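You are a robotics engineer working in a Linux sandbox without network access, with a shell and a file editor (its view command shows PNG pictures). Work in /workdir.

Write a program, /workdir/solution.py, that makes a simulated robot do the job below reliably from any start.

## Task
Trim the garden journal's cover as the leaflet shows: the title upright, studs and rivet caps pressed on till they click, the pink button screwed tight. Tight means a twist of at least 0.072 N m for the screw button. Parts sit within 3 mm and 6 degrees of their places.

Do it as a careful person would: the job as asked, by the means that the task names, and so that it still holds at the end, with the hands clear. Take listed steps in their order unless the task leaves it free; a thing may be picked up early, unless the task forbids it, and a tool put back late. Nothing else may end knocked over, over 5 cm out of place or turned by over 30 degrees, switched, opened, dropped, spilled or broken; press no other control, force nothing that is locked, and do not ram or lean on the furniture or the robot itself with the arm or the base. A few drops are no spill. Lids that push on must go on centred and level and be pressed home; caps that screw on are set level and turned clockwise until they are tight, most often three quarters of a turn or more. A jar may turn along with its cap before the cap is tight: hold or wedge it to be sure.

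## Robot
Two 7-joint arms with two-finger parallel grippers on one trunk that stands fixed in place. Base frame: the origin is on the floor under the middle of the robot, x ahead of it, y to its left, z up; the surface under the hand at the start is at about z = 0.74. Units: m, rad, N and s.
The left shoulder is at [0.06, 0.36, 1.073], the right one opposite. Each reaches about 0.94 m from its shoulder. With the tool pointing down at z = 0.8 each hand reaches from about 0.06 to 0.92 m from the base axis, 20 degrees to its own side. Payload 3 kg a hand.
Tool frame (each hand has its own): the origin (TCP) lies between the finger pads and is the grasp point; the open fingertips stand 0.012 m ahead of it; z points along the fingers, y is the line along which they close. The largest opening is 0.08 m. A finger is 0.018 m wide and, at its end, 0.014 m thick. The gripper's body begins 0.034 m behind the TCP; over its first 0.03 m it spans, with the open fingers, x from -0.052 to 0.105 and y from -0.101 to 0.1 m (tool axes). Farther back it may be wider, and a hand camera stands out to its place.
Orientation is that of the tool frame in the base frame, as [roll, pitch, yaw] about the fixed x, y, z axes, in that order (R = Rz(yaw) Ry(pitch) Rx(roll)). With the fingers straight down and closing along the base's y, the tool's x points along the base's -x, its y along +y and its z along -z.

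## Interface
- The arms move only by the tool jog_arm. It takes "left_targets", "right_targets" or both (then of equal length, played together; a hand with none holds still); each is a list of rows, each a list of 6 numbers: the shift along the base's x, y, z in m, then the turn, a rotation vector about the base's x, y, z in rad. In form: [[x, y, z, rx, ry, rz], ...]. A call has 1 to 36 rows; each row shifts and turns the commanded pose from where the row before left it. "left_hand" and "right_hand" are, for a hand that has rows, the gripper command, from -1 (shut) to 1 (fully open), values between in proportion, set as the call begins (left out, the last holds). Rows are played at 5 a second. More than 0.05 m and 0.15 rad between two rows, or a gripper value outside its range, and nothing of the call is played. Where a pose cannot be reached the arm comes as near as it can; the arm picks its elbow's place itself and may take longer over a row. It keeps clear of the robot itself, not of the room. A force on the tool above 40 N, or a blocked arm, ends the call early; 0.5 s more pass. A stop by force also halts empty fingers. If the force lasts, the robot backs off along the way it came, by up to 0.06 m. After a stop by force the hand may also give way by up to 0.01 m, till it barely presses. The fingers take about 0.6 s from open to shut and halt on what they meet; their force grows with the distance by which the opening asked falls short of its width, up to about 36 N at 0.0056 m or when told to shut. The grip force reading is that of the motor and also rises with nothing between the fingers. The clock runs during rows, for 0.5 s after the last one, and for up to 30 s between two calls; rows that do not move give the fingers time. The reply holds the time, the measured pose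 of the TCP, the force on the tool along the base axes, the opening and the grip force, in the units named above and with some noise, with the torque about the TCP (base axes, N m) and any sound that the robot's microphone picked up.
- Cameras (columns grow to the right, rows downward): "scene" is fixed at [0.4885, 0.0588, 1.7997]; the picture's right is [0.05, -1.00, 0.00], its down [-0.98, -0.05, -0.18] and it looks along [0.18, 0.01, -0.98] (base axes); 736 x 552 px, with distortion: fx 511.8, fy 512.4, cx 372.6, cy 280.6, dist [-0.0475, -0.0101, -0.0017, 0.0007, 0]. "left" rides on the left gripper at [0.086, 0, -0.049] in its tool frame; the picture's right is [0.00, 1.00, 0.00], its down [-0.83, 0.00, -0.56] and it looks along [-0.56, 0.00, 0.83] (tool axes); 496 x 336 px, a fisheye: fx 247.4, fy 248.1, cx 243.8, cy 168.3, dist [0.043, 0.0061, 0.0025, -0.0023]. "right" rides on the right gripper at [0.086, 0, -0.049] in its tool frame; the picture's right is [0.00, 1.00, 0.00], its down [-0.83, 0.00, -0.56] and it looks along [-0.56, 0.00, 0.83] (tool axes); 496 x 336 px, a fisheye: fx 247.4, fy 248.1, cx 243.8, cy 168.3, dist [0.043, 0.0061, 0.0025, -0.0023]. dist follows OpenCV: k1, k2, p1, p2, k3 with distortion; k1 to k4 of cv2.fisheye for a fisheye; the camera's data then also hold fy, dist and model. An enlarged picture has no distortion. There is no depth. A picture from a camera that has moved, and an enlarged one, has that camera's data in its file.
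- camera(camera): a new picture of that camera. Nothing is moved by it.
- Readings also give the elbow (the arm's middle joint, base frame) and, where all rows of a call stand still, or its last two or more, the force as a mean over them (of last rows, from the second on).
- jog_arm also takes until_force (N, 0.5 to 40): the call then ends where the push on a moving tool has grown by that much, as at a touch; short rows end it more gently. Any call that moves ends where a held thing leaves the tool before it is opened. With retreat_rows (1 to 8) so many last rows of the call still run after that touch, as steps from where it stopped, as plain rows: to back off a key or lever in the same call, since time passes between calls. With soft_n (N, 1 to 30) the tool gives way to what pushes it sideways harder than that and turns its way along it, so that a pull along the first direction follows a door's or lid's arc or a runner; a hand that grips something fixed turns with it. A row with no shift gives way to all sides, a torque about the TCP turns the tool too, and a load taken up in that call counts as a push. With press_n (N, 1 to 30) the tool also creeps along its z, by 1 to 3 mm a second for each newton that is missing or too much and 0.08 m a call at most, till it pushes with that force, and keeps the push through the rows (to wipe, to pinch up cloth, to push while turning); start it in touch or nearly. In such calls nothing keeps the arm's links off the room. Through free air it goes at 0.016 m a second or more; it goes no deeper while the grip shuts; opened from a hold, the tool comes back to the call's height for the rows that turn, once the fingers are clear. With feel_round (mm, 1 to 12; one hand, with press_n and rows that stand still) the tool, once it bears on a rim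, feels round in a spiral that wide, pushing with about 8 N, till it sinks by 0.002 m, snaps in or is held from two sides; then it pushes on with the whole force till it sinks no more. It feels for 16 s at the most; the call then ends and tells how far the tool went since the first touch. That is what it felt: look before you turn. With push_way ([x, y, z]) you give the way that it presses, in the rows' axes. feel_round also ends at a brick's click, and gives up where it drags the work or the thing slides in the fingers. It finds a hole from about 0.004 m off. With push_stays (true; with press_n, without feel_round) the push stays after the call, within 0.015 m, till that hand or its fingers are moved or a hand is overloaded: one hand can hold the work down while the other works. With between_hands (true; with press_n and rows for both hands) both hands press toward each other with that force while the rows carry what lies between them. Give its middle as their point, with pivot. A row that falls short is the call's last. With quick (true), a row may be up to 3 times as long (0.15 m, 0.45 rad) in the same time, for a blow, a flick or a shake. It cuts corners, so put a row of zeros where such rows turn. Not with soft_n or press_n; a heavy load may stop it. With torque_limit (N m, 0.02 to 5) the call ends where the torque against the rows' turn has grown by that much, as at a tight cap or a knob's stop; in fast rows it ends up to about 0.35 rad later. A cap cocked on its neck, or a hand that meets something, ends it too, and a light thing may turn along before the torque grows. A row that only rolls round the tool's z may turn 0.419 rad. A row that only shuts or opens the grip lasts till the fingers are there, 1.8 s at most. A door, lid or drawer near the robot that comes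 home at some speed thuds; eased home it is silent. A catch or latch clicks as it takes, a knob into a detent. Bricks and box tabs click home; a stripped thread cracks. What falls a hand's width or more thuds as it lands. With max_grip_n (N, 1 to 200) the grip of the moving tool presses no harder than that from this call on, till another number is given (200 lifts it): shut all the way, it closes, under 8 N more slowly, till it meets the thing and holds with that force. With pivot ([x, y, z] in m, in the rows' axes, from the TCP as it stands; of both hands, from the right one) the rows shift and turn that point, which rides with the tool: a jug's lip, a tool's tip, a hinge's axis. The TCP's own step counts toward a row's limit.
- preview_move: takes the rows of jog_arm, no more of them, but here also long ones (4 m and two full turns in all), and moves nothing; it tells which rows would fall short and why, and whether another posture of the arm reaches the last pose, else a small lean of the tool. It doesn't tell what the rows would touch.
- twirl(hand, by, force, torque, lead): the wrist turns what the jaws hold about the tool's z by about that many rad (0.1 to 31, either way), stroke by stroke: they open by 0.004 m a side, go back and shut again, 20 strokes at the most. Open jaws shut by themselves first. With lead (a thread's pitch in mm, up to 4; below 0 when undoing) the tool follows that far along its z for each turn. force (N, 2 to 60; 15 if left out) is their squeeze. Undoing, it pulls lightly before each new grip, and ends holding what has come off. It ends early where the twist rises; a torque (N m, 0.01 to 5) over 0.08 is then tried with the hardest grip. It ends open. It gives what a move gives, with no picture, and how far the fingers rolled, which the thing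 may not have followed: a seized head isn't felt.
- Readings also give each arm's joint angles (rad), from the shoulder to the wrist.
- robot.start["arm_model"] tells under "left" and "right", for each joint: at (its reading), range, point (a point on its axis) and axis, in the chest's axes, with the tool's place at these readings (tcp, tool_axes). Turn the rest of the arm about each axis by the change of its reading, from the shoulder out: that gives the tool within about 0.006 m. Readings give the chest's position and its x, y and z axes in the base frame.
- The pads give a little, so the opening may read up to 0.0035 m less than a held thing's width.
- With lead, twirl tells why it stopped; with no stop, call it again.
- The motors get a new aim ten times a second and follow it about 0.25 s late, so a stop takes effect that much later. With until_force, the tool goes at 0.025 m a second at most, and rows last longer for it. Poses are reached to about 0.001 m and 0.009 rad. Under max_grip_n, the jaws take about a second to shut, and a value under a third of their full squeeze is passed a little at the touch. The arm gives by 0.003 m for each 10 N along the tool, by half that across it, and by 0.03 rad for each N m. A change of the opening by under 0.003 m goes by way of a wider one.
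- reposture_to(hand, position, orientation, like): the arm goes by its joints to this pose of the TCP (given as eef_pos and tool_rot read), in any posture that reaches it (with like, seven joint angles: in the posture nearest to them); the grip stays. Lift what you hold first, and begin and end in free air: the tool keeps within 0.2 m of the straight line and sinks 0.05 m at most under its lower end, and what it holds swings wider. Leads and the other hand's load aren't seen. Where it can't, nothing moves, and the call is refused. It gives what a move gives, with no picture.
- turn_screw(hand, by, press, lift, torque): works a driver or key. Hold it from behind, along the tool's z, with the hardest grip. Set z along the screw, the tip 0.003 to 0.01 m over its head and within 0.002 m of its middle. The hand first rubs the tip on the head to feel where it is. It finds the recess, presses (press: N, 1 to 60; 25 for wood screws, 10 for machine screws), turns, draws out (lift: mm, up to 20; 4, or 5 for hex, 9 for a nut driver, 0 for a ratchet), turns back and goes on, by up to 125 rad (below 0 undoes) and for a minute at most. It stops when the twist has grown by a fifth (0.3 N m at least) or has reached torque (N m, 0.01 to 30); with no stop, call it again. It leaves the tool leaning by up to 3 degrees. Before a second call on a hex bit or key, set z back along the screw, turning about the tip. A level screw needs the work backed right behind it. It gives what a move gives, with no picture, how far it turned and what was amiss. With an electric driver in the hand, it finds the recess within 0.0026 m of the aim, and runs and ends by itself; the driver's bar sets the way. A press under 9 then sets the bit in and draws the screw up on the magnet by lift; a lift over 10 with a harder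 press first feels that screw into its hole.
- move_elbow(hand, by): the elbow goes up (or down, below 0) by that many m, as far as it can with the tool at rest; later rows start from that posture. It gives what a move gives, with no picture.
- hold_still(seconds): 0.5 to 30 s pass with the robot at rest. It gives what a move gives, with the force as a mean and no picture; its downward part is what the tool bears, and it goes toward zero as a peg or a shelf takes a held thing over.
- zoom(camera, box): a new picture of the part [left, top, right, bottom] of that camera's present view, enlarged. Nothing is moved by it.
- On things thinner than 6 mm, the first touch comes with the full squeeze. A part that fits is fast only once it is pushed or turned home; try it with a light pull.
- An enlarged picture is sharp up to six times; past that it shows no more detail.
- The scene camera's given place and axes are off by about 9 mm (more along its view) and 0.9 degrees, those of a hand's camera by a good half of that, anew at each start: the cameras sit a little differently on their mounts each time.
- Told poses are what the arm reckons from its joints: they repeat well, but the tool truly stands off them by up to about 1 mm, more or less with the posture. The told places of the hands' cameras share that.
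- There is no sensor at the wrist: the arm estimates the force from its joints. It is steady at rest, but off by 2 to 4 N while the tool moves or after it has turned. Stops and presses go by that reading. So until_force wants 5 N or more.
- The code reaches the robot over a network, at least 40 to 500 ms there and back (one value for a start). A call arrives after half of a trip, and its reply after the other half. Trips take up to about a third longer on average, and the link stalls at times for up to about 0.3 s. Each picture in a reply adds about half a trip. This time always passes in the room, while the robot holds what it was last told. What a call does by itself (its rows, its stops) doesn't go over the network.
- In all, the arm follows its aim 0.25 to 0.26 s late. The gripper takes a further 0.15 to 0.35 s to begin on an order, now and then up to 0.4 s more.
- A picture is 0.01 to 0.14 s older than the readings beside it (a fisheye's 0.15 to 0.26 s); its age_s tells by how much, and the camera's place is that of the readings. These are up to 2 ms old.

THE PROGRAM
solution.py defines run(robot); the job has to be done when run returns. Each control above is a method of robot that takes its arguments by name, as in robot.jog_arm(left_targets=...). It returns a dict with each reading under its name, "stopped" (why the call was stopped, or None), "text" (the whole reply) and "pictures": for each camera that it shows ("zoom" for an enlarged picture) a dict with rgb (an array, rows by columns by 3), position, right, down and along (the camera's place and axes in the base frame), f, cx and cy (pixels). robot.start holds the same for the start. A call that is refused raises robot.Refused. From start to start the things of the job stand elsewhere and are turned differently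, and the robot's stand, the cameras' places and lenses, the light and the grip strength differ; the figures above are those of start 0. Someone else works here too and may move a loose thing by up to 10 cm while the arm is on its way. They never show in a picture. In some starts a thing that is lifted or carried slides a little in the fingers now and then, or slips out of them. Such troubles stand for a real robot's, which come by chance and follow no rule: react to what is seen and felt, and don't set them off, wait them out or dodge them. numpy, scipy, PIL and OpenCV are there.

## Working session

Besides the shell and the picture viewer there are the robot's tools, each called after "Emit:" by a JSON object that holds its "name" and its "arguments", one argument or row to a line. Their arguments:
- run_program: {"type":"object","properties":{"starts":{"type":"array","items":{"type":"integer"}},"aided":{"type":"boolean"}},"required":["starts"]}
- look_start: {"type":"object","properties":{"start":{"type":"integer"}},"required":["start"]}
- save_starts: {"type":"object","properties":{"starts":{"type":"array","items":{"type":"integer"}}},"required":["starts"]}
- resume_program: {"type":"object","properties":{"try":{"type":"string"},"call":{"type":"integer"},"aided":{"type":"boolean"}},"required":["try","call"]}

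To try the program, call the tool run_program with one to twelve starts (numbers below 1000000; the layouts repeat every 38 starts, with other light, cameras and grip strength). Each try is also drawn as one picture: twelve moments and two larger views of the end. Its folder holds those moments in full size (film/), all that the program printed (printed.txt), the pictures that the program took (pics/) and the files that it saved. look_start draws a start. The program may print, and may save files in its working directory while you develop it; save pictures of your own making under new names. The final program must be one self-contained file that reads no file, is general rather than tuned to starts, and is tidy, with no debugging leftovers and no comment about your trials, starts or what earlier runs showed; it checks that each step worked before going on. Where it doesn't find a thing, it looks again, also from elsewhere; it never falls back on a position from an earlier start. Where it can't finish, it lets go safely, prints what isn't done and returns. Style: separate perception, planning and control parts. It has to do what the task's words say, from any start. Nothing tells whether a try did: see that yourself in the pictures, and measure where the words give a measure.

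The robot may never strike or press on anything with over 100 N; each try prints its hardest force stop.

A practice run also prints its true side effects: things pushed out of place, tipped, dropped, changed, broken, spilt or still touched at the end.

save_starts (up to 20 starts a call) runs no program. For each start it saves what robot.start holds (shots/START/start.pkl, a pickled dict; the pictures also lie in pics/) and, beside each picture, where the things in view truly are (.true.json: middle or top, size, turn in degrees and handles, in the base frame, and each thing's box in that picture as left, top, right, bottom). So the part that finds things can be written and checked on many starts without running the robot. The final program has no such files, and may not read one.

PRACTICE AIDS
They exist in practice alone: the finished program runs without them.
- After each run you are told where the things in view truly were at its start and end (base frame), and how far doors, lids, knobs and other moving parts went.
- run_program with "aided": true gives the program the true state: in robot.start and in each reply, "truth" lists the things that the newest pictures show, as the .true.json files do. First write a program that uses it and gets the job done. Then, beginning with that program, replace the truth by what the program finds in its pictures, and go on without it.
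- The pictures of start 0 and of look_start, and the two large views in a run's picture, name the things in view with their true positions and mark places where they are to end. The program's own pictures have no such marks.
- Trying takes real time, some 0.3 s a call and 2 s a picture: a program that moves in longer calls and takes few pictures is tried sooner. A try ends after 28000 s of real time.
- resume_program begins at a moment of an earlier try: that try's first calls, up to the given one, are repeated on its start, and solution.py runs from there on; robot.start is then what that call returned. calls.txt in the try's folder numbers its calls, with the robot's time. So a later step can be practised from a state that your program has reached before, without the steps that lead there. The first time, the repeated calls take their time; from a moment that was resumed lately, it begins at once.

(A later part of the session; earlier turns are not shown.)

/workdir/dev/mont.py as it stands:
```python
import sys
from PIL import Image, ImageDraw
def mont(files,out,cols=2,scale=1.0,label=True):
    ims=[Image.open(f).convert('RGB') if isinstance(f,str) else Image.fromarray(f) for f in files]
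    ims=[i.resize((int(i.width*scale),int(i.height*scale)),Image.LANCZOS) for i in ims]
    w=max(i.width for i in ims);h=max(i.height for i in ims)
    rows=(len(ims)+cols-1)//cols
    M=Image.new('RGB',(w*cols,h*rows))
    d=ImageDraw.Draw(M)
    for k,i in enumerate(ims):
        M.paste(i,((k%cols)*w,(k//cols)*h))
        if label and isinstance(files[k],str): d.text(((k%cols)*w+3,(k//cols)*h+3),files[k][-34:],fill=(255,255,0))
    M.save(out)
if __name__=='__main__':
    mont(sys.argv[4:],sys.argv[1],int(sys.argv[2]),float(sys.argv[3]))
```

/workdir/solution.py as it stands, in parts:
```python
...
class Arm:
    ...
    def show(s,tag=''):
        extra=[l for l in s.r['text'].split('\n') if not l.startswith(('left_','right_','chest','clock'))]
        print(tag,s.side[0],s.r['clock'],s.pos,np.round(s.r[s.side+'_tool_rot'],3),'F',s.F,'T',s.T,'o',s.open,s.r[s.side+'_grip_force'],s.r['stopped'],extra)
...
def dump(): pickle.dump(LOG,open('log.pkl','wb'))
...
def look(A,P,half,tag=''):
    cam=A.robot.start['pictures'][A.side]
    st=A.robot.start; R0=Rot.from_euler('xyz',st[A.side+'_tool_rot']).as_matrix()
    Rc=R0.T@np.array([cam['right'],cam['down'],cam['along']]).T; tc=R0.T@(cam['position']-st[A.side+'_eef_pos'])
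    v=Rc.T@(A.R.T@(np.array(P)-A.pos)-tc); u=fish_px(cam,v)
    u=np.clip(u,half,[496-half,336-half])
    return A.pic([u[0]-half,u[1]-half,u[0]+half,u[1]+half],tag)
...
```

View /workdir/v/a.png

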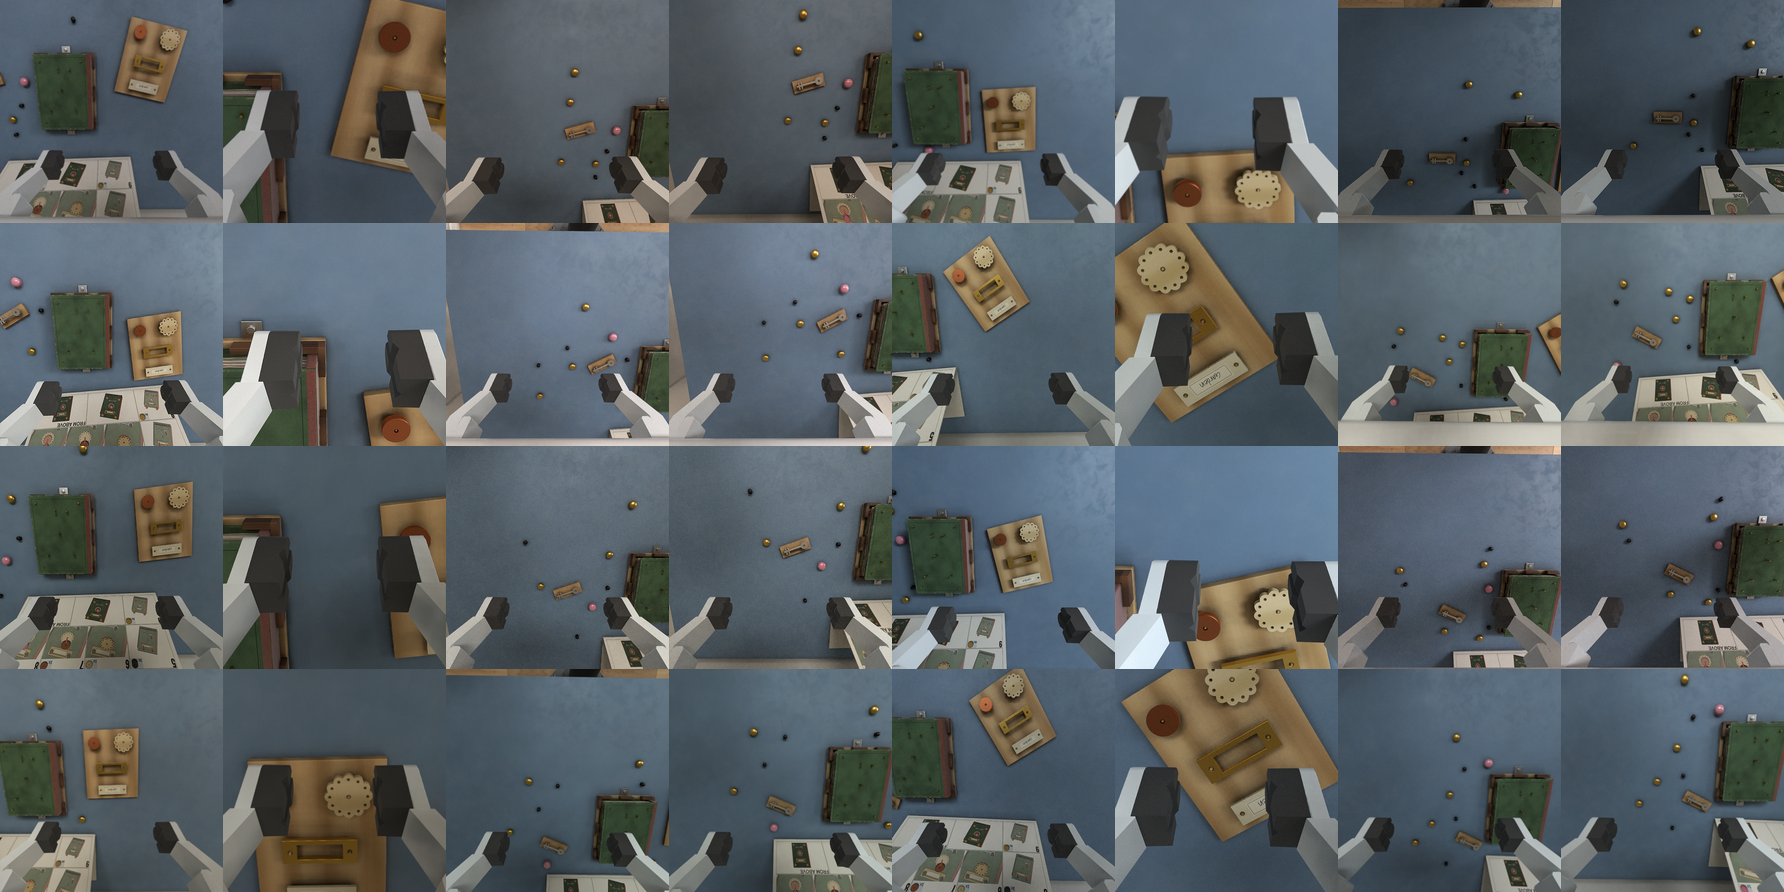

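```bash
cd /workdir; mkdir -p src
cat > src/10_model.py <<'E'
"""Trim the garden journal's cover as its leaflet shows.

The order is the leaflet's: title card, label frame, key charm, three rivet caps, lace rosette,
copper bezel, screw button, four corner studs. Everything is measured with the two hand cameras,
which are first calibrated on the robot's own fingers and on the journal's posts.

Sections: shapes, perception, planning, control, the job.
"""
from dataclasses import dataclass, field, replace
from functools import cached_property

import cv2
import numpy as np
from scipy import ndimage
from scipy.optimize import least_squares
from scipy.spatial.transform import Rotation

# ======================================================================================
# Shapes: frames, and the dimensions of the parts, the journal and the gripper
# ======================================================================================

MM = 1e-3
DEG = np.pi / 180
UP = np.array([0.0, 0.0, 1.0])


def turn(vector):
    """The rotation matrix of a rotation vector."""
    return Rotation.from_rotvec(vector).as_matrix()


def turn_between(first, second):
    """The rotation vector, in the outer frame, that takes one orientation to another."""
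    return Rotation.from_matrix(second @ first.T).as_rotvec()


def wrap(angle, period=2 * np.pi):
    return (angle + period / 2) % period - period / 2


def unit(vectors):
    return vectors / np.maximum(np.linalg.norm(vectors, axis=-1, keepdims=True), 1e-12)


def flat_distance(a, b):
    return float(np.hypot(a[0] - b[0], a[1] - b[1]))


@dataclass(frozen=True, eq=False)
class Pose:
    """A frame: its origin and its axes (columns) in an outer frame."""
    at: np.ndarray
    axes: np.ndarray

    @staticmethod
    def level(at, yaw=0.0):
        return Pose(np.array(at, float), turn(yaw * UP))

    def __matmul__(self, inner):
        return Pose(self.outward(inner.at), self.axes @ inner.axes)

    def inverse(self):
        return Pose(-self.at @ self.axes, self.axes.T)

    def outward(self, points):
        return np.asarray(points) @ self.axes.T + self.at

    def inward(self, points):
        return (np.asarray(points) - self.at) @ self.axes

    def moved(self, shift, rotation=None):
        """Shifted, and turned about its own origin, both along the outer axes."""
        return Pose(self.at + shift, self.axes if rotation is None else turn(rotation) @ self.axes)

    @property
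    def yaw(self):
        return float(np.arctan2(self.axes[1, 0], self.axes[0, 0]))

    @property
    def tilt(self):
        return float(np.arccos(np.clip(self.axes[2, 2], -1, 1)))


def circle(radius, x=0.0, y=0.0, corners=36):
    angles = np.linspace(0, 2 * np.pi, corners, endpoint=False)
    return np.c_[x + radius * np.cos(angles), y + radius * np.sin(angles)]


def rectangle(length, width):
    return np.array([[1, -1], [1, 1], [-1, 1], [-1, -1]]) * [length / 2, width / 2]


def lifted(points, z):
    return np.c_[points, np.broadcast_to(z, len(points))]


def walk_round(corners, count, lengths=None):
    """Evenly spaced points on a closed polygon, and the direction of the side at each."""
    sides = np.roll(corners, -1, axis=0) - corners
    if lengths is None:
        lengths = np.linalg.norm(sides, axis=1)
    ends = np.cumsum(lengths)
    along = (np.arange(count) + 0.5) / count * ends[-1]
    side = np.searchsorted(ends, along)
    share = 1 - (ends[side] - along) / lengths[side]
    return corners[side] + share[:, None] * sides[side], unit(sides[side])


class Knob:
    """A convex solid of revolution, given as (radius, height) pairs in mm from the foot up."""

    def __init__(self, profile):
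        self.corners = np.concatenate([lifted(circle(r, corners=48), z) for r, z in profile]) * MM
        self.radius, self.height = np.max(profile, axis=0) * MM
        self.face = lifted(np.concatenate([circle(share * self.radius, corners=8) for share in (0.4, 0.75)]),
                           0.7 * self.height)

    def edges(self, eye):
        """Points and directions of the silhouette, seen from `eye` in the shape's frame."""
        rays = self.corners - eye
        ahead = unit(rays.mean(axis=0))
        across = unit(np.cross(ahead, np.eye(3)[np.abs(ahead).argmin()]))
        seen = rays @ np.c_[across, np.cross(ahead, across)] / (rays @ ahead)[:, None]
        hull = cv2.convexHull((1000 * seen).astype(np.float32), returnPoints=False).ravel()
        lengths = np.linalg.norm(np.roll(seen[hull], -1, axis=0) - seen[hull], axis=1)
        return walk_round(self.corners[hull], 90, lengths)


class Plate:
    """A flat part, given in mm by its outline, its cut-outs (all anticlockwise) and its thickness."""

    def __init__(self, outline, cutouts, thickness, face):
        loops = [np.array(outline, float)] + [loop[::-1] for loop in cutouts]
        samples = [walk_round(loop, max(8, int(cv2.arcLength(loop.astype(np.float32), True) / 1.8)))
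                   for loop in loops]
        self.rim = np.concatenate([points for points, _ in samples]) * MM
        self.directions = lifted(np.concatenate([ways for _, ways in samples]), 0)
        self.outer = np.arange(len(self.rim)) < len(samples[0][0])
        self.height = thickness * MM
        self.radius = float(np.linalg.norm(self.rim, axis=1).max())
        self.corners = np.concatenate([lifted(self.rim[self.outer], z) for z in (0, self.height)])
        self.face = lifted(np.array(face, float) * MM, self.height)

    def edges(self, eye):
        """The edges of the face that is turned to `eye`, and those of the other face that show."""
        near, far = (self.height, 0.0) if eye[2] > self.height / 2 else (0.0, self.height)
        outwards = self.directions[:, [1, 0]] * [1, -1]
        shows = self.outer & (np.sum(outwards * (eye[:2] - self.rim), axis=1) > 0.15 * np.linalg.norm(eye))
        return (np.concatenate([lifted(self.rim, near), lifted(self.rim[shows], far)]),
                np.concatenate([self.directions, self.directions[shows]]))


def key_outline():
    bow = [(10.5 * np.cos(a), 10.5 * np.sin(a)) for a in np.linspace(14 * DEG, 346 * DEG, 32)]
    side = [(46, 2.5), (46, 9), (50, 9), (50, 2.5), (53, 2.5), (53, 9), (57, 9), (57, 2.5), (62, 2.5)]
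    return bow + [(x, -y) for x, y in side] + side[::-1]


def rosette_outline():
    angles = np.linspace(0, 2 * np.pi, 96, endpoint=False)
    return circle(23.5 + 3.5 * np.abs(np.cos(6 * angles)), corners=96)


@dataclass(frozen=True, eq=False)
class Kind:
    """A kind of part. Its frame lies in its underside, where it is gripped, with x along its length."""
    name: str
    shape: object
    width: float              # between the fingers
    colour: tuple             # see View.colour
    symmetry: float = 0.0     # the turn that leaves it the same; 0 for any turn
    holes: tuple = (0.0,)     # places of its holes along x

    @property
    def is_knob(self):
        return isinstance(self.shape, Knob)


HOLE = 2.6
LABEL_HOLES = [circle(HOLE, x) for x in (-35, 35)]
CARD = Kind("title card",
            Plate(rectangle(84, 28), LABEL_HOLES, 3, [(x, y) for x in (-29, -19, 19, 29) for y in (-10, -4, 4, 10)]),
            28 * MM, (0, 0, 0), 360 * DEG, (-35 * MM, 35 * MM))
FRAME = Kind("label frame",
             Plate(rectangle(88, 32), LABEL_HOLES + [rectangle(54, 20)], 4,
                   [(x, y) for x in range(-40, 41, 10) for y in (-13, 13)]),
             32 * MM, (0, 0, 0), 180 * DEG, (-35 * MM, 35 * MM))
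KEY = Kind("key charm",
           Plate(key_outline(), [circle(HOLE)], 5, [*circle(7, corners=10), *[(x, 0) for x in range(15, 60, 8)]]),
           21 * MM, (0, 0, 0), 360 * DEG)
ROSETTE = Kind("lace rosette",
               Plate(rosette_outline(), [circle(HOLE)] + [circle(1.75, *at) for at in circle(21.2, corners=12)], 4,
                     [*circle(8, corners=6), *circle(16, corners=10)]),
               54 * MM, (0, 0, 0), 30 * DEG)
BEZEL = Kind("copper bezel",
             Plate(circle(17), [circle(HOLE)], 6, [*circle(7, corners=6), *circle(13, corners=10)]),
             34 * MM, (0, 0, 0))
CAP = Kind("rivet cap", Knob([(6, 0), (6, 7.5), (5.2, 9.3), (3.3, 10.5), (0, 11)]), 12 * MM, (0, 0, 0))
STUD = Kind("corner stud", Knob([(10.5, 0), (10.5, 7.5), (9.1, 9.8), (5.8, 11.4), (0, 12)]), 21 * MM, (0, 0, 0))
BUTTON = Kind("screw button", Knob([(12, 0), (12, 10), (10.4, 13), (6.6, 15.1), (0, 16)]), 24 * MM, (0, 0, 0))

# The journal's frame lies at the foot of the screw post, x toward its head and y toward its spine.
POSTS = {  # x, y, radius and height in mm
    "screw": (0, 0, 2, 17.5),
    "label, spine side": (59.3, 35, 2, 12.5),
    "label, open side": (59.3, -35, 2, 12.5),
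    "key": (-53, 24, 2, 10),
    "upper key guide": (-48.3, -6, 1.5, 7),
    "lower key guide": (-57.7, -6, 1.5, 7),
    "head, spine side": (94.4, 54, 2, 4),
    "head, open side": (94.4, -54, 2, 4),
    "foot, spine side": (-74, 54, 2, 4),
    "foot, open side": (-74, -54, 2, 4),
}
COVER_HEIGHT = 41.7 * MM                         # above the table
COVER_MIDDLE = np.array([10.2, 4, 0]) * MM
COVER_SIZE = np.array([208, 152]) * MM
TABLE_GUESS = 0.74

FINGERTIP = 12 * MM                              # ahead of the TCP
FULL_OPENING = 80 * MM


def post_foot(name):
    return np.array([*POSTS[name][:2], 0]) * MM


def post_shape(name):
    radius, height = POSTS[name][2:]
    return Knob([(radius, 0), (radius, height - 1.5), (0.6 * radius, height)])


POST_SHAPES = {name: post_shape(name) for name in POSTS}


def box_corners(xs, ys, zs):
    return np.array([(x, y, z) for x in xs for y in ys for z in zs], float)


def finger_pieces(opening):
    """Convex pieces of both fingers, as corners in the tool frame."""
    pad = box_corners((-9, 9), (-1, 14.5), (-5.3, 12))
    shank = np.r_[box_corners((-9, 9), (8, 16), (-5,)), box_corners((-10.5, 10.5), (18, 26), (-22,))]
    root = box_corners((-10.5, 10.5), (10, 26), (-22, -36))
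    return [(piece * MM + [0, opening / 2, 0]) * [1, side, 1] for piece in (pad, shank, root) for side in (1, -1)]
E
cat > src/20_view.py <<'E'


# ======================================================================================
# Perception
# ======================================================================================

def sample(image, pixels):
    """The image's values at sub-pixel places; 0 outside it."""
    places = np.nan_to_num(pixels).reshape(-1, 2).astype(np.float32)
    padded = np.concatenate([places, np.zeros((-len(places) % 512 or 512, 2), np.float32)])
    values = cv2.remap(image, padded.reshape(-1, 512, 2), None, cv2.INTER_LINEAR)
    return values.reshape(len(padded), -1)[:len(places)].reshape(pixels.shape[:-1] + image.shape[2:])


def blur(image, sigma):
    return cv2.GaussianBlur(image, (0, 0), sigma)


def tones_of(rgb):
    """Logarithmic lightness, red against green, and yellow against blue."""
    red, green, blue = np.moveaxis(np.log(rgb.astype(np.float32) + 8), -1, 0)
    return np.stack([(red + green + blue) / 3, red - green, (red + green) / 2 - blue], axis=-1)


class Camera:
    """A hand's camera: its lens, its place on the tool and how the table looks to it."""

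    def __init__(self, picture, tool):
        self.lens = picture
        axes = Rotation.from_matrix(np.c_[picture["right"], picture["down"], picture["along"]]).as_matrix()
        self.given_mount = self.mount = tool.inverse() @ Pose(np.array(picture["position"]), axes)
        self.table_tones = np.zeros(3, np.float32)

    def box_round(self, point, half):
        """The square of the fisheye picture round a point of the tool frame, for an enlargement."""
        ray = self.mount.inward(point)
        angle = np.arctan2(np.hypot(*ray[:2]), ray[2])
        bent = angle * (1 + sum(k * angle ** (2 * i + 2) for i, k in enumerate(self.lens["dist"])))
        middle = unit(ray[:2]) * bent * [self.lens["f"], self.lens["fy"]] + [self.lens["cx"], self.lens["cy"]]
        size = np.array(self.lens["rgb"].shape[1::-1])
        half = min(int(half * self.lens["f"]), size.min() // 2)
        middle = np.clip(middle, half, size - half).astype(int)
        return [int(v) for v in (*(middle - half), *(middle + half))]


class View:
    """An enlarged picture of a hand's camera, with the tool's pose and opening at that time."""

    def __init__(self, picture, camera, tool, opening):
        self.rgb = picture["rgb"]
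        self.focal = picture["f"]
        self.centre = np.array([picture["cx"], picture["cy"]])
        self.camera, self.tool, self.opening = camera, tool, opening

    @property
    def pose(self):
        return self.tool @ self.camera.mount

    def project(self, points, pose=None):
        local = (pose or self.pose).inward(points)
        return local[..., :2] / np.maximum(local[..., 2:], 5 * MM) * self.focal + self.centre

    def on_plane(self, pixels, z):
        """Where the rays of these pixels meet the level plane at height z."""
        pose = self.pose
        rays = lifted((np.atleast_2d(pixels) - self.centre) / self.focal, 1) @ pose.axes.T
        return pose.at + rays * (z - pose.at[2]) / np.minimum(rays[:, 2:], -1e-3)

    def scale_at(self, point):
        """Pixels per metre at a point."""
        return self.focal / max(self.pose.inward(point)[2], 0.02)

    @cached_property
    def tones(self):
        return tones_of(self.rgb)

    @property
    def colour(self):
        """The tones relative to the table's, which takes out the camera's colour cast."""
        return blur(self.tones, 0.8) - self.camera.table_tones

    @cached_property
    def clear(self):
        """1 where the picture shows the room, 0 where the hand itself is in the way."""
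        hidden = np.zeros(self.rgb.shape[:2], np.uint8)
        body = box_corners((-21, 21), (-102, 102), (-33, -90)) * MM
        for piece in finger_pieces(self.opening) + [body]:
            corners = self.project(piece, self.camera.mount)
            cv2.fillConvexPoly(hidden, cv2.convexHull(np.round(corners).astype(np.int32)), 1)
        hidden[[0, -1]] = hidden[:, [0, -1]] = 1
        margin = 2 * int(1.5 + self.focal / 250) + 1
        return 1 - cv2.dilate(hidden, np.ones((margin, margin), np.uint8)).astype(np.float32)

    def shows(self, points):
        return sample(self.clear, self.project(points)) > 0.99

    def slopes(self, sigma):
        """How the tones change to the right and downward, scaled to the height of a step."""
        smooth = blur(self.tones * np.float32([0.7, 1.6, 1.2]), sigma) * (2.5 * np.hypot(sigma, 1.0))
        return [cv2.Sobel(smooth, cv2.CV_32F, dx, 1 - dx, scale=1 / 8) for dx in (1, 0)]

    def trace(self, points, directions, pose=None):
        """The pixels of points on edges, and the edges' normals in the picture."""
        pixels = self.project(points, pose)
        along = unit(self.project(points + 0.1 * MM * directions, pose) - pixels)
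        return pixels, along[..., ::-1] * [1, -1]


def edge_strength(slopes, pixels, normals):
    """The step in tone across an edge, less any step along it."""
    right, down = (sample(slope, pixels) for slope in slopes)
    nx, ny = normals[..., :1].astype(np.float32), normals[..., 1:].astype(np.float32)
    across = np.linalg.norm(right * nx + down * ny, axis=-1)
    return np.maximum(across - np.linalg.norm(down * nx - right * ny, axis=-1), 0)


def nearest_edges(slopes, pixels, normals, reach):
    """For each pixel, how far along its normal the likeliest edge lies, and that edge's strength."""
    offsets = np.linspace(-reach, reach, 2 * int(min(2 * reach, 20)) + 1)
    strength = edge_strength(slopes, pixels[:, None] + offsets[:, None] * normals[:, None], normals[:, None])
    before, here, after = strength[:, :-2], strength[:, 1:-1], strength[:, 2:]
    peaks = np.where((here > before) & (here >= after), here, 0)
    best = np.argmax(np.sqrt(peaks) * np.exp(-(offsets[1:-1] / reach) ** 2), axis=1)
    before, here, after, peak = (v[np.arange(len(best)), best] for v in (before, here, after, peaks))
    fraction = np.clip(0.5 * (after - before) / np.maximum(2 * here - before - after, 1e-6), -0.5, 0.5)
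    return offsets[best + 1] + fraction * (offsets[1] - offsets[0]), peak


# ---------------------------------------------------------------- fitting a shape's edges

FAINT_EDGE = 0.05


@dataclass
class Fit:
    pose: Pose
    support: float      # the share of the edges in view that lie on an edge of the picture
    in_view: float      # the share of the edges that are in view


def world_edges(view, shape, pose):
    points, directions = shape.edges(pose.inward(view.pose.at))
    return pose.outward(points), directions @ pose.axes.T


def edge_scores(view, shape, poses, shifts, blur_by):
    """How well each pose, moved by each shift, lays the shape's edges on those of the picture."""
    slopes = view.slopes(max(0.8, blur_by * view.scale_at(poses[0].at + shifts.mean(axis=0))))
    scores = []
    for pose in poses:
        points, directions = world_edges(view, shape, pose.moved(shifts.mean(axis=0)))
        some = slice(None, None, max(1, len(points) // 60))
        _, normals = view.trace(points[some], directions[some])
        pixels = view.project(points[some] + (shifts - shifts.mean(axis=0))[:, None])
        strength, clear = edge_strength(slopes, pixels, normals), sample(view.clear, pixels)
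        scores.append(np.sum(clear * strength / (strength + 0.15), axis=1)
                      / np.maximum(clear.sum(axis=1), 0.25 * clear.shape[1]))
    return np.array(scores)


def grid(reach, step, first=(1, 0, 0), second=(0, 1, 0)):
    """Shifts on a square grid in the plane of two directions."""
    ticks = np.arange(-round(reach / step), round(reach / step) + 1) * step
    return np.array([a * np.array(first) + b * np.array(second) for a in ticks for b in ticks])


def best_start(view, shape, poses, shifts, blur_by):
    scores = edge_scores(view, shape, poses, shifts, blur_by)
    which, shift = np.unravel_index(scores.argmax(), scores.shape)
    return poses[which].moved(shifts[shift])


def fit_edges(views, shape, start, freedom, reach=1.5 * MM, expected=None, axes=np.eye(3)):
    """Refine a shape's pose on the edges of one or more views.

    `freedom` holds the standard deviations of three shifts and three turns along `axes`,
    from the `expected` pose (the start, unless it is given).
    """
    pose, expected = start, expected or start
    stiffness = 1 / np.maximum(freedom, 1e-6) ** 2
    nudges = np.kron(np.diag([0.1 * MM, 0.002]), axes.T)
    for window, rounds in ((reach, 3), (max(reach / 2.5, 0.5 * MM), 3), (0.4 * MM, 2)):
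        scales = [view.scale_at(pose.at) for view in views]
        slopes = [view.slopes(max(0.8, 0.25 * window * scale)) for view, scale in zip(views, scales)]
        for _ in range(rounds):
            drift = np.r_[(pose.at - expected.at) @ axes, turn_between(expected.axes, pose.axes) @ axes]
            normal, pull = np.diag(stiffness), -stiffness * drift
            on_edge, shown = [], []
            for view, scale, slope in zip(views, scales, slopes):
                points, directions = world_edges(view, shape, pose)
                pixels, normals = view.trace(points, directions)
                span = max(2.0, window * scale)
                gaps, strength = nearest_edges(slope, pixels, normals, span)
                clear = sample(view.clear, pixels) > 0.99
                found = clear & (sample(view.clear, pixels + gaps[:, None] * normals) > 0.5) & (strength > FAINT_EDGE)
                weights = found * strength / (strength + 0.15) / ((0.35 * span) ** 2 + gaps ** 2) / 4
                local = pose.inward(points)
                rates = np.stack([np.sum((view.project(pose.moved(n[:3], n[3:]).outward(local)) - pixels) * normals,
                                         axis=1) / np.linalg.norm(n) for n in nudges], axis=1)
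                normal = normal + rates.T @ (weights[:, None] * rates)
                pull = pull + rates.T @ (weights * gaps)
                on_edge.extend(found & (np.abs(gaps) < max(1.0, 0.25 * MM * scale)))
                shown.extend(clear)
            step = np.linalg.solve(normal, pull)
            pose = pose.moved(axes @ step[:3], axes @ step[3:])
    return Fit(pose, sum(on_edge) / max(sum(shown), 8), float(np.mean(shown)))
E
cat > src/22_journal.py <<'E'


# ---------------------------------------------------------------- the journal and the calibration

def finger_seams(opening):
    """Points and directions (tool frame) on the sharp borders of the dark finger pads."""
    lines = [((9, 9.3, -4.5), (9, 9.3, 7)), ((8, 8.0, -5.1), (-8, 8.0, -5.1)),
             ((-9, 1, -5.0), (-9, 7, -5.0)), ((8, 1, 10.75), (8, 8, 10.75))]
    points = np.concatenate([np.linspace(a, b, 10) for a, b in lines]) * MM + [0, opening / 2, 0]
    directions = np.repeat([unit(np.subtract(b, a)) for a, b in lines], 10, axis=0)
    return np.r_[points, points * [1, -1, 1]], np.r_[directions, directions * [1, -1, 1]]


def mount_on_fingers(view):
    """Find the fingers in a view. Returns a function: how far (px) a camera mount puts them off."""
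    points, directions = finger_seams(view.opening)
    given = view.camera.given_mount
    _, normals = view.trace(points, directions, given)
    shifts = np.concatenate([grid(15 * MM, 1 * MM, given.axes[:, 0], given.axes[:, 1]) + depth * unit(given.at)
                             for depth in np.arange(-18, 19, 2) * MM])
    strength = edge_strength(view.slopes(3.0), view.project(points[::2] + shifts[:, None], given), normals[::2])
    mount = given.moved(-shifts[np.mean(strength / (strength + 0.3), axis=1).argmax()])
    for sigma, reach in ((2.0, 8), (1.0, 4), (1.0, 3)):
        pixels, normals = view.trace(points, directions, mount)
        gaps, strength = nearest_edges(view.slopes(sigma), pixels, normals, reach)

        def misfit(trial, seen=pixels + gaps[:, None] * normals, normals=normals, found=strength > FAINT_EDGE):
            return np.sum((view.project(points, trial) - seen) * normals, axis=1)[found]

        step = least_squares(lambda x: np.r_[misfit(mount.moved(x[:3], x[3:])), x[3:] / (0.5 * DEG)],
                             np.zeros(6), loss="soft_l1", x_scale=MM).x
        mount = mount.moved(step[:3], step[3:])
    return misfit if np.sum(np.abs(misfit(mount)) < 1.5) > 0.6 * len(points) else None


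def green_mask(view):
    colour = view.colour
    return (colour[..., 2] > 0.3) & (colour[..., 1] < 0.05) & (view.clear > 0)


def brass_marks(view, journal):
    """The middles and areas of the small brass-coloured patches on the cover."""
    scale = view.scale_at(journal.at)
    brass = blur(0.75 * view.tones[..., 1] + 0.5 * view.tones[..., 2], max(0.6, 0.15 * MM * scale))
    green = green_mask(view)
    if green.sum() < 500:
        return np.zeros((0, 2)), np.zeros(0)
    brass -= np.median(brass[green])
    patches = ndimage.binary_fill_holes(brass > 0.22) & ~ndimage.binary_opening(green & (brass < 0.15), iterations=3)
    labels, count = ndimage.label(patches)
    inner = ndimage.binary_erosion(patches)
    weights = np.where(inner, 1, np.clip((brass - 0.1) / 0.3, 0, 1))
    labels = ndimage.grey_dilation(labels, size=3)
    numbers = np.arange(1, count + 1)
    middles = np.array(ndimage.center_of_mass(weights, labels, numbers)).reshape(-1, 2)[:, ::-1]
    return middles, np.array(ndimage.sum(weights, labels, numbers))


def post_image(view, journal, name):
    """The middle and the area of a bare post's silhouette."""
    corners = view.project(journal.outward(POST_SHAPES[name].corners + post_foot(name)))
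    moments = cv2.moments(cv2.convexHull(corners.astype(np.float32)))
    area = max(moments["m00"], 1e-6)
    return np.array([moments["m10"], moments["m01"]]) / area, area


def post_middle(name):
    return post_foot(name) + UP * POST_SHAPES[name].height / 2


def match_posts(view, journal, names, reach):
    """The pixels at which the named bare posts' middles are seen, if within `reach` of their places."""
    marks, areas = brass_marks(view, journal)
    scale = view.scale_at(journal.at)
    offers = {}
    for name in names:
        middle, area = post_image(view, journal, name)
        alike = (areas > 0.6 * area) & (areas < 1.9 * area) & (np.linalg.norm(marks - middle, axis=1) < reach * scale)
        if alike.any() and view.shows(journal.outward(POST_SHAPES[name].corners[::6] + post_foot(name))).all():
            offers[name] = marks[alike] - middle
    best = {}
    for common in [offset for offsets in offers.values() for offset in offsets]:
        nearest = {name: offsets[np.linalg.norm(offsets - common, axis=1).argmin()] for name, offsets in offers.items()}
        agreeing = {name: offset for name, offset in nearest.items()
                    if np.linalg.norm(offset - common) < 0.3 * reach * scale}
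        if len(agreeing) > len(best):
            best = agreeing
    return {name: view.project(journal.outward(post_middle(name))) + offset for name, offset in best.items()}


def post_misfit(view, journal, seen, camera_pose=None):
    places = journal.outward(np.reshape([post_middle(name) for name in seen], (-1, 3)))
    return (view.project(places, camera_pose) - np.reshape(list(seen.values()), (-1, 2))).ravel()


def find_journal(views, table):
    """The journal's rough pose, from the view that shows most of its green cover and red spine."""
    best, least_error = None, 30 * MM
    for view in views:
        labels, count = ndimage.label(ndimage.binary_opening(green_mask(view), iterations=2))
        if not count:
            continue
        cover = labels == 1 + np.bincount(labels.ravel())[1:].argmax()
        places = view.on_plane(np.argwhere(cover)[:, ::-1], table + COVER_HEIGHT)
        middle, size, angle = cv2.minAreaRect(places[:, :2].astype(np.float32))
        error = abs(max(size) - COVER_SIZE[0]) + abs(min(size) - (COVER_SIZE[1] - 10 * MM))
        if error < least_error:
            yaw = (angle + (0 if size[0] > size[1] else 90)) * DEG
            both = [Pose.level([*middle, table + COVER_HEIGHT], yaw + half) for half in (0, np.pi)]
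            spine = box_corners(range(-80, 81, 20), (74, 76, 78), (0,)) * MM
            redness = [np.median(sample(view.colour, view.project(pose.outward(spine)))[:, 1]) for pose in both]
            best, least_error = both[int(np.argmax(redness))] @ Pose.level([-COVER_MIDDLE[0], MM, 0]), error
    return best


def refine_journal(view, journal, names, reach, freedom):
    """Move the journal's pose onto the posts in one view; `freedom` is for x, y, z and yaw."""
    seen = match_posts(view, journal, names, reach)
    noise = max(0.3, 0.08 * MM * view.scale_at(journal.at))

    def residuals(x):
        return np.r_[post_misfit(view, journal.moved(x[:3], x[3] * UP), seen) / noise, x / freedom]

    x = least_squares(residuals, np.zeros(4), loss="soft_l1", f_scale=2, x_scale=MM).x
    return journal.moved(x[:3], x[3] * UP), list(seen)


def calibrate(finger_view, journal_views, journal):
    """Set the camera's true mount and return the journal's pose as this arm reckons it, or None."""
    camera = finger_view.camera
    finger_misfit = mount_on_fingers(finger_view)
    if finger_misfit is None:
        return None
    given = camera.given_mount
    camera.mount = given.moved(least_squares(lambda x: finger_misfit(given.moved(x)), np.zeros(3), x_scale=MM).x)
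    middle = Pose.level([COVER_MIDDLE[0], -MM, 0])
    guesses = [journal, journal @ middle @ Pose.level(np.zeros(3), np.pi) @ middle.inverse()]
    loose = np.array([10 * MM, 10 * MM, 5 * MM, 3 * DEG])
    journal, _ = max((refine_journal(view, guess, POSTS, 15 * MM, loose) for guess in guesses for view in journal_views),
                     key=lambda result: len(result[1]))
    seen = [match_posts(view, journal, POSTS, 7 * MM) for view in journal_views]
    if sum(len(posts) >= 6 for posts in seen) < 2:
        return None

    def post_residuals(x):
        mount, placed = given.moved(x[:3], x[3:6]), journal.moved(x[6:9], x[9] * UP)
        return np.concatenate([post_misfit(view, placed, posts, view.tool.moved(slack) @ mount)
                               for view, posts, slack in zip(journal_views, seen, x[10:].reshape(-1, 3))])

    def residuals(x):
        return np.r_[finger_misfit(given.moved(x[:3], x[3:6])) / 1.5, post_residuals(x) / 0.25,
                     x[3:6] / DEG, x[10:] / (0.3 * MM)]

    x = least_squares(residuals, np.zeros(10 + 3 * len(seen)), loss="soft_l1", x_scale=MM).x
    if np.median(np.abs(post_residuals(x))) > 0.5:
        return None
    camera.mount = given.moved(x[:3], x[3:6])
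    return journal.moved(x[6:9], x[9] * UP)
E
cat > build.sh <<'E'
#!/bin/bash
# usage: build.sh [extra dev files]
cd /workdir; cat src/*.py > dev/sol.py; cat src/*.py "$@" > solution.py
E
chmod +x build.sh; cat src/*.py > dev/sol.py
cat > dev/ld.py <<'E'
import sys,pickle,time
sys.path.insert(0,'/workdir/dev')
from sol import *
import sol
from mont import mont
np.set_printoptions(precision=2,suppress=True,linewidth=190)
STARTS=(1,3,6,11,13,15,17,18)
def load(s,run='009'):
    st=pickle.load(open(f'/workdir/shots/{s}/start.pkl','rb')); L=pickle.load(open(f'/workdir/runs/{run}_start{s}/log.pkl','rb'))
    cams={k:Camera(st['pictures'][k],Pose(np.array(st[k+'_eef_pos']),Rotation.from_euler('xyz',st[k+'_tool_rot']).as_matrix())) for k in('left','right')}
    V=[]
    for l in L:
        v=View(l['pic'],cams[l['side']],Pose(l['pos'],l['R']),l['open']); v.l=l; v.side=l['side']; v.tag=l['tag']; V.append(v)
    for k in cams: cams[k].table_tones=np.median(np.concatenate([v.tones[v.clear>0] for v in V if v.tag=='S' and v.side==k]),axis=0)
    T={(t['name'],*t['centre']):t for l in L for t in l['truth']}
    return cams,V,list(T.values())
E
cat > dev/t1.py <<'E'
from ld import *
D={}
for s in STARTS:
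    cams,V,T=load(s); J=find_journal([v for v in V if v.tag=='S'],0.74); t=[t for t in T if 'journal' in t['name']][0]['centre']
    for k in cams:
        t0=time.time(); F=[v for v in V if v.tag=='F' and v.side==k][0]; JV=[v for v in V if v.tag=='J' and v.side==k]
        j=calibrate(F,JV,J)
        if j is None: print(s,k,'fail',J.at,J.yaw); continue
        c=cams[k]; seen=[match_posts(v,j,POSTS,5*MM) for v in JV]
        print(s,k[0],(J.at-t)*1e3,round(J.yaw/DEG,1),'|',(j.at-t)*1e3,round(j.yaw/DEG,2),'mount',(c.mount.at-c.given_mount.at)*1e3,turn_between(c.given_mount.axes,c.mount.axes)/DEG,[len(x) for x in seen],np.array([np.std(post_misfit(v,j,x)) for v,x in zip(JV,seen)]),round(time.time()-t0,1))
        D[s,k]=(c.mount,j,seen)
pickle.dump(D,open('dev/cal.pkl','wb'))
E
python3 dev/t1.py
```

```text
Traceback (most recent call last):
  File "/workdir/dev/t1.py", line 7, in <module>
    j=calibrate(F,JV,J)
  File "/workdir/dev/sol.py", line 582, in calibrate
    finger_misfit = mount_on_fingers(finger_view)
  File "/workdir/dev/sol.py", line 472, in mount_on_fingers
    strength = edge_strength(view.slopes(3.0), view.project(points[::2] + shifts[:, None], given), normals[::2])
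                             ~~~~~~~~~~~^^^^^
  File "/workdir/dev/sol.py", line 345, in slopes
    return [cv2.Sobel(smooth, cv2.CV_32F, dx, 1 - dx, scale=1 / 8) for dx in (1, 0)]
            ~~~~~~~~~^^^^^^^^^^^^^^^^^^^^^^^^^^^^^^^^^^^^^^^^^^^^^
cv2.error: OpenCV(4.12.0) /io/opencv/modules/imgproc/src/filter.simd.hpp:3096: error: (-213:The function/feature is not implemented) Unsupported combination of buffer format (=22), and destination format (=21) in function 'getLinearColumnFilter'
```

```bash
cd /workdir; sed -i 's/\* (2.5 \* np.hypot(sigma, 1.0))/* np.float32(2.5 * np.hypot(sigma, 1.0))/' src/20_view.py; cat src/*.py > dev/sol.py; python3 dev/t1.py
```

```text
1 l [-12.53  -0.01   7.7 ] 0.1 | [-9.76 -3.84  8.07] 0.07 mount [ 3.39 -0.47 -4.32] [ 0.38  0.34 -0.04] [10, 10, 10, 10, 10] [0.19 0.22 0.41 0.26 0.22] 1.3
1 r [-12.53  -0.01   7.7 ] 0.1 | [-10.    -3.82   7.72] -0.08 mount [-6.29 -1.36  9.54] [ 0.01 -0.16  0.7 ] [10, 9, 10, 9, 10] [0.21 0.3  1.15 0.44 0.31] 1.2
3 l [-11.47 -11.15   7.7 ] -0.1 | [-9.83 -3.91  8.15] 0.06 mount [-0.24  5.54  2.32] [ 0.04 -0.41 -0.12] [10, 9, 10, 10, 10] [0.22 0.29 0.52 0.38 0.72] 1.2
3 r [-11.47 -11.15   7.7 ] -0.1 | [-9.87 -3.38  7.94] 0.02 mount [ 4.25 -2.23 -5.59] [-0.18 -0.1  -0.02] [10, 10, 10, 10, 10] [0.22 0.77 0.67 0.29 0.41] 1.1
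6 l [-7.12 -2.86  7.7 ] 0.5 | [-9.91 -3.7   7.9 ] -0.04 mount [-0.35 -3.07  6.89] [-0.36 -0.33  0.15] [10, 10, 10, 10, 10] [0.48 0.24 0.53 0.42 0.59] 1.4
6 r [-7.12 -2.86  7.7 ] 0.5 | [-9.97 -3.92  6.89] -0.1 mount [ 6.63 -2.57 -5.63] [-0.19 -0.23 -0.38] [9, 10, 10, 10, 10] [0.18 0.46 0.63 0.22 0.44] 1.3
11 l [-21.69  -7.43   7.7 ] 0.1 | [-10.15  -3.74   7.93] 0.12 mount [-1.28 -2.39 -0.52] [-0.64  0.39  0.02] [10, 9, 10, 10, 10] [0.19 0.22 0.3  0.62 0.49] 1.4
11 r [-21.69  -7.43   7.7 ] 0.1 | [-10.28  -4.32   8.58] -0.01 mount [  5.65  -4.93 -15.02] [ 0.35  0.02 -0.06] [10, 10, 10, 10, 10] [0.15 0.32 0.29 0.25 0.42] 1.4
13 l [-14.    -5.24   7.7 ] 0.8 | [-9.78 -3.42  7.99] 0.12 mount [-4.8   1.61  3.12] [-0.02 -0.35  0.57] [10, 9, 10, 10, 9] [0.23 0.26 0.51 0.37 0.53] 1.4
13 r [-14.    -5.24   7.7 ] 0.8 | [-10.7   -3.48   7.52] 0.08 mount [-1.28 -3.35  0.12] [-0.17  0.27 -0.39] [10, 10, 10, 10, 10] [0.25 0.65 0.53 0.39 0.66] 1.3
15 l [-5.16 -0.54  7.7 ] -0.3 | [-9.08 -3.6   8.29] 0.1 mount [-1.36 -5.67  9.06] [ 0.42  0.13 -0.03] [10, 10, 10, 10, 10] [0.27 0.52 0.63 0.81 1.05] 1.3
15 r [-5.16 -0.54  7.7 ] -0.3 | [-9.72 -4.08  8.28] -0.11 mount [ 2.98 -1.21 -2.64] [-0.03 -0.06 -0.48] [10, 10, 10, 10, 10] [0.2  0.46 0.61 0.38 0.58] 1.3
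17 l [1.01 1.4  7.7 ] -0.3 | [-9.39 -3.57  9.11] 0.11 mount [ 1.32  1.16 -0.53] [0.2  0.43 0.01] [10, 10, 10, 10, 10] [0.2  0.6  0.31 0.48 0.46] 1.2
17 r [1.01 1.4  7.7 ] -0.3 | [-9.99 -3.52  7.77] -0.14 mount [ 3.67 -4.34  6.94] [ 0.19  0.32 -0.43] [10, 10, 10, 10, 10] [0.38 0.69 0.67 0.64 0.84] 1.2
18 l [-12.06  -7.07   7.7 ] -0.4 | [-9.1  -2.72  7.8 ] 0.12 mount [-4.43  1.48  5.6 ] [ 0.19 -0.02 -0.28] [10, 9, 10, 10, 10] [0.28 0.29 0.5  0.39 0.79] 1.2
18 r [-12.06  -7.07   7.7 ] -0.4 | [-9.48 -4.5   8.09] -0.18 mount [-7.29  1.31  4.32] [ 0.23 -0.62  0.26] [9, 9, 10, 10, 9] [0.36 0.36 0.74 0.35 0.5 ] 1.2
```

```bash
cd /workdir; cat > dev/t2.py <<'E'
from ld import *
D=pickle.load(open('dev/cal.pkl','rb'))
dm=[];fr=[];rows=[];rhs=[];col={};ims=[]
K={k.name:k for k in (CARD,FRAME,KEY,ROSETTE,BEZEL,CAP,STUD,BUTTON)}
def tpose(t):
    p=Pose.level([*t['centre'][:2],t['foot_top_z'][0]],t['yaw']*DEG)
    return p@Pose.level([-25.7*MM,0,0]) if 'key' in t['name'] else p
for s in STARTS:
    cams,V,T=load(s)
    for k in cams:
        m,j,seen=D[s,k]; cams[k].mount=m; JV=[v for v in V if v.tag=='J' and v.side==k]; F=[v for v in V if v.tag=='F' and v.side==k][0]
        f=lambda x:np.r_[np.concatenate([post_misfit(v,j.moved(x[6:9],x[9]*UP),p,v.tool.moved(sl)@m.moved(np.cross(x[3:6],m.at)+x[:3],x[3:6])) for v,p,sl in zip(JV,seen,x[10:].reshape(-1,3))])/.25,x[10:]/.3e-3]
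        x=least_squares(f,np.zeros(25),loss='soft_l1',x_scale=MM).x; dm.append(x[:6]*1e3)
        pts,dirs=finger_seams(F.opening); px,n=F.trace(pts,dirs,m); g,st=nearest_edges(F.slopes(1),px,n,5); fr.append(g.reshape(8,2,5).mean(2).ravel())
        for v,p,sl in zip(JV,seen,x[10:].reshape(-1,3)):
            cp=v.tool.moved(sl)@m.moved(np.cross(x[3:6],m.at)+x[:3],x[3:6]); jj=j.moved(x[6:9],x[9]*UP)
            for name,uv in p.items():
                P=jj.outward(post_middle(name)); a=v.project(P,cp); rows.append((name,np.array([(v.project(P+e*MM,cp)-a) for e in np.eye(3)]).T,uv-a))
    for v in V:
        if v.tag in K:
            kind=K[v.tag]; p0=tpose(v.l['thing']); t0=time.time()
            f=fit_edges([v],kind.shape,p0,np.array([3*MM,3*MM,1e-6,1e-6,1e-6,3*DEG if kind.symmetry else 1e-6]))
            c=np.median(sample(v.colour,v.project(f.pose.outward(kind.shape.face))),0)
            col.setdefault(v.tag,[]).append(np.r_[c,f.support,p0.inward(f.pose.at)[:2]*1e3,wrap(f.pose.yaw-p0.yaw)/DEG,time.time()-t0])
            if s in(3,) or (s==11 and not kind.is_knob):
                im=v.rgb.copy()
                for u in v.project(world_edges(v,kind.shape,f.pose)[0]): cv2.circle(im,tuple((u*16).astype(int)),14,(0,255,0),-1,16,4)
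                ims.append(im)
print('mount diff at TCP',np.mean(dm,0),np.std(dm,0)); print('finger gaps',np.median(fr,0),'\n',np.std(fr,0))
for name in POSTS:
    A=np.concatenate([r[1] for r in rows if r[0]==name]); b=np.concatenate([r[2] for r in rows if r[0]==name]); print(name,np.linalg.lstsq(A,b,rcond=None)[0])
for k,c in col.items(): c=np.array(c); print(k,len(c),'\n  mean',c.mean(0),'\n  min ',c.min(0),'\n  max ',c.max(0))
mont(ims[:18],'v/a.png',6,0.6)
E
python3 dev/t2.py
```

```text
mount diff at TCP [ 0.38  0.13 -0.48  0.23 -0.41  0.83] [0.13 0.12 0.33 0.27 0.21 2.5 ]
finger gaps [-0.07 -0.01  1.21  1.13  1.    0.43 -0.45 -0.06 -0.17 -0.02 -1.01 -0.91 -0.96 -0.38  0.5   0.05] 
 [0.49 0.2  0.3  0.27 0.36 0.26 0.44 0.35 0.23 0.17 0.27 0.29 0.25 0.19 0.39 0.36]
screw [ 0.08  0.02 -0.03]
label, spine side [-0.08  0.06 -0.13]
label, open side [-0.06 -0.06 -0.13]
key [ 0.04  0.01 -0.21]
upper key guide [ 0.02 -0.   -0.08]
lower key guide [ 0.05 -0.01 -0.14]
head, spine side [-0.09  0.05  0.19]
head, open side [-0.08 -0.07  0.15]
foot, spine side [0.01 0.05 0.26]
foot, open side [ 0.04 -0.05  0.19]
title card 8 
  mean [ 0.38  0.21  0.4   0.91  0.09  0.14 -0.02  0.04] 
  min  [ 0.2   0.21  0.39  0.78 -0.59 -0.15 -0.22  0.03] 
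  max  [0.52 0.21 0.42 0.98 0.67 0.4  0.18 0.04]
label frame 8 
  mean [-0.49  0.42  1.15  0.5  -0.35  0.16  0.08  0.04] 
  min  [-0.56  0.4   1.1   0.39 -0.95 -0.43 -0.18  0.03] 
  max  [-0.4   0.44  1.18  0.63  0.41  1.08  0.29  0.05]
lace rosette 8 
  mean [ 0.26  0.28  0.58  0.96 -0.15  0.3  -0.01  0.04] 
  min  [ 0.19  0.28  0.56  0.86 -0.52 -0.39 -0.25  0.03] 
  max  [0.34 0.29 0.59 0.99 0.38 1.43 0.2  0.04]
copper bezel 8 
  mean [-0.76  0.77  1.08  0.45 -0.33 -0.23  0.    0.03] 
  min  [-0.88  0.75  1.02  0.36 -0.89 -0.9  -0.    0.02] 
  max  [-0.58  0.79  1.11  0.55  0.16  0.63  0.    0.04]
rivet cap 24 
  mean [-1.32  0.26  0.35  1.   -0.02  0.07  0.    0.03] 
  min  [-1.5   0.24  0.33  0.97 -1.4  -0.78 -0.    0.03] 
  max  [-1.19  0.3   0.39  1.    1.09  1.19  0.    0.04]
screw button 8 
  mean [0.19 0.59 0.34 0.68 0.02 0.2  0.   0.03] 
  min  [-0.09  0.57  0.31  0.44 -0.8  -0.48 -0.    0.02] 
  max  [0.39 0.61 0.38 0.91 0.77 1.22 0.   0.04]
key charm 8 
  mean [ 0.23  0.19  0.31  0.83  0.34  0.15 -0.12  0.03] 
  min  [-0.03  0.17  0.26  0.76 -0.06 -0.52 -0.56  0.03] 
  max  [0.46 0.22 0.35 0.92 1.34 0.91 0.33 0.04]
corner stud 32 
  mean [-0.32  0.39  1.1   0.53 -0.03 -0.02  0.    0.03] 
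  min  [-0.49  0.38  1.07  0.37 -1.22 -1.47 -0.    0.03] 
  max  [-0.08  0.41  1.15  0.81  0.8   1.16  0.    0.04]
```

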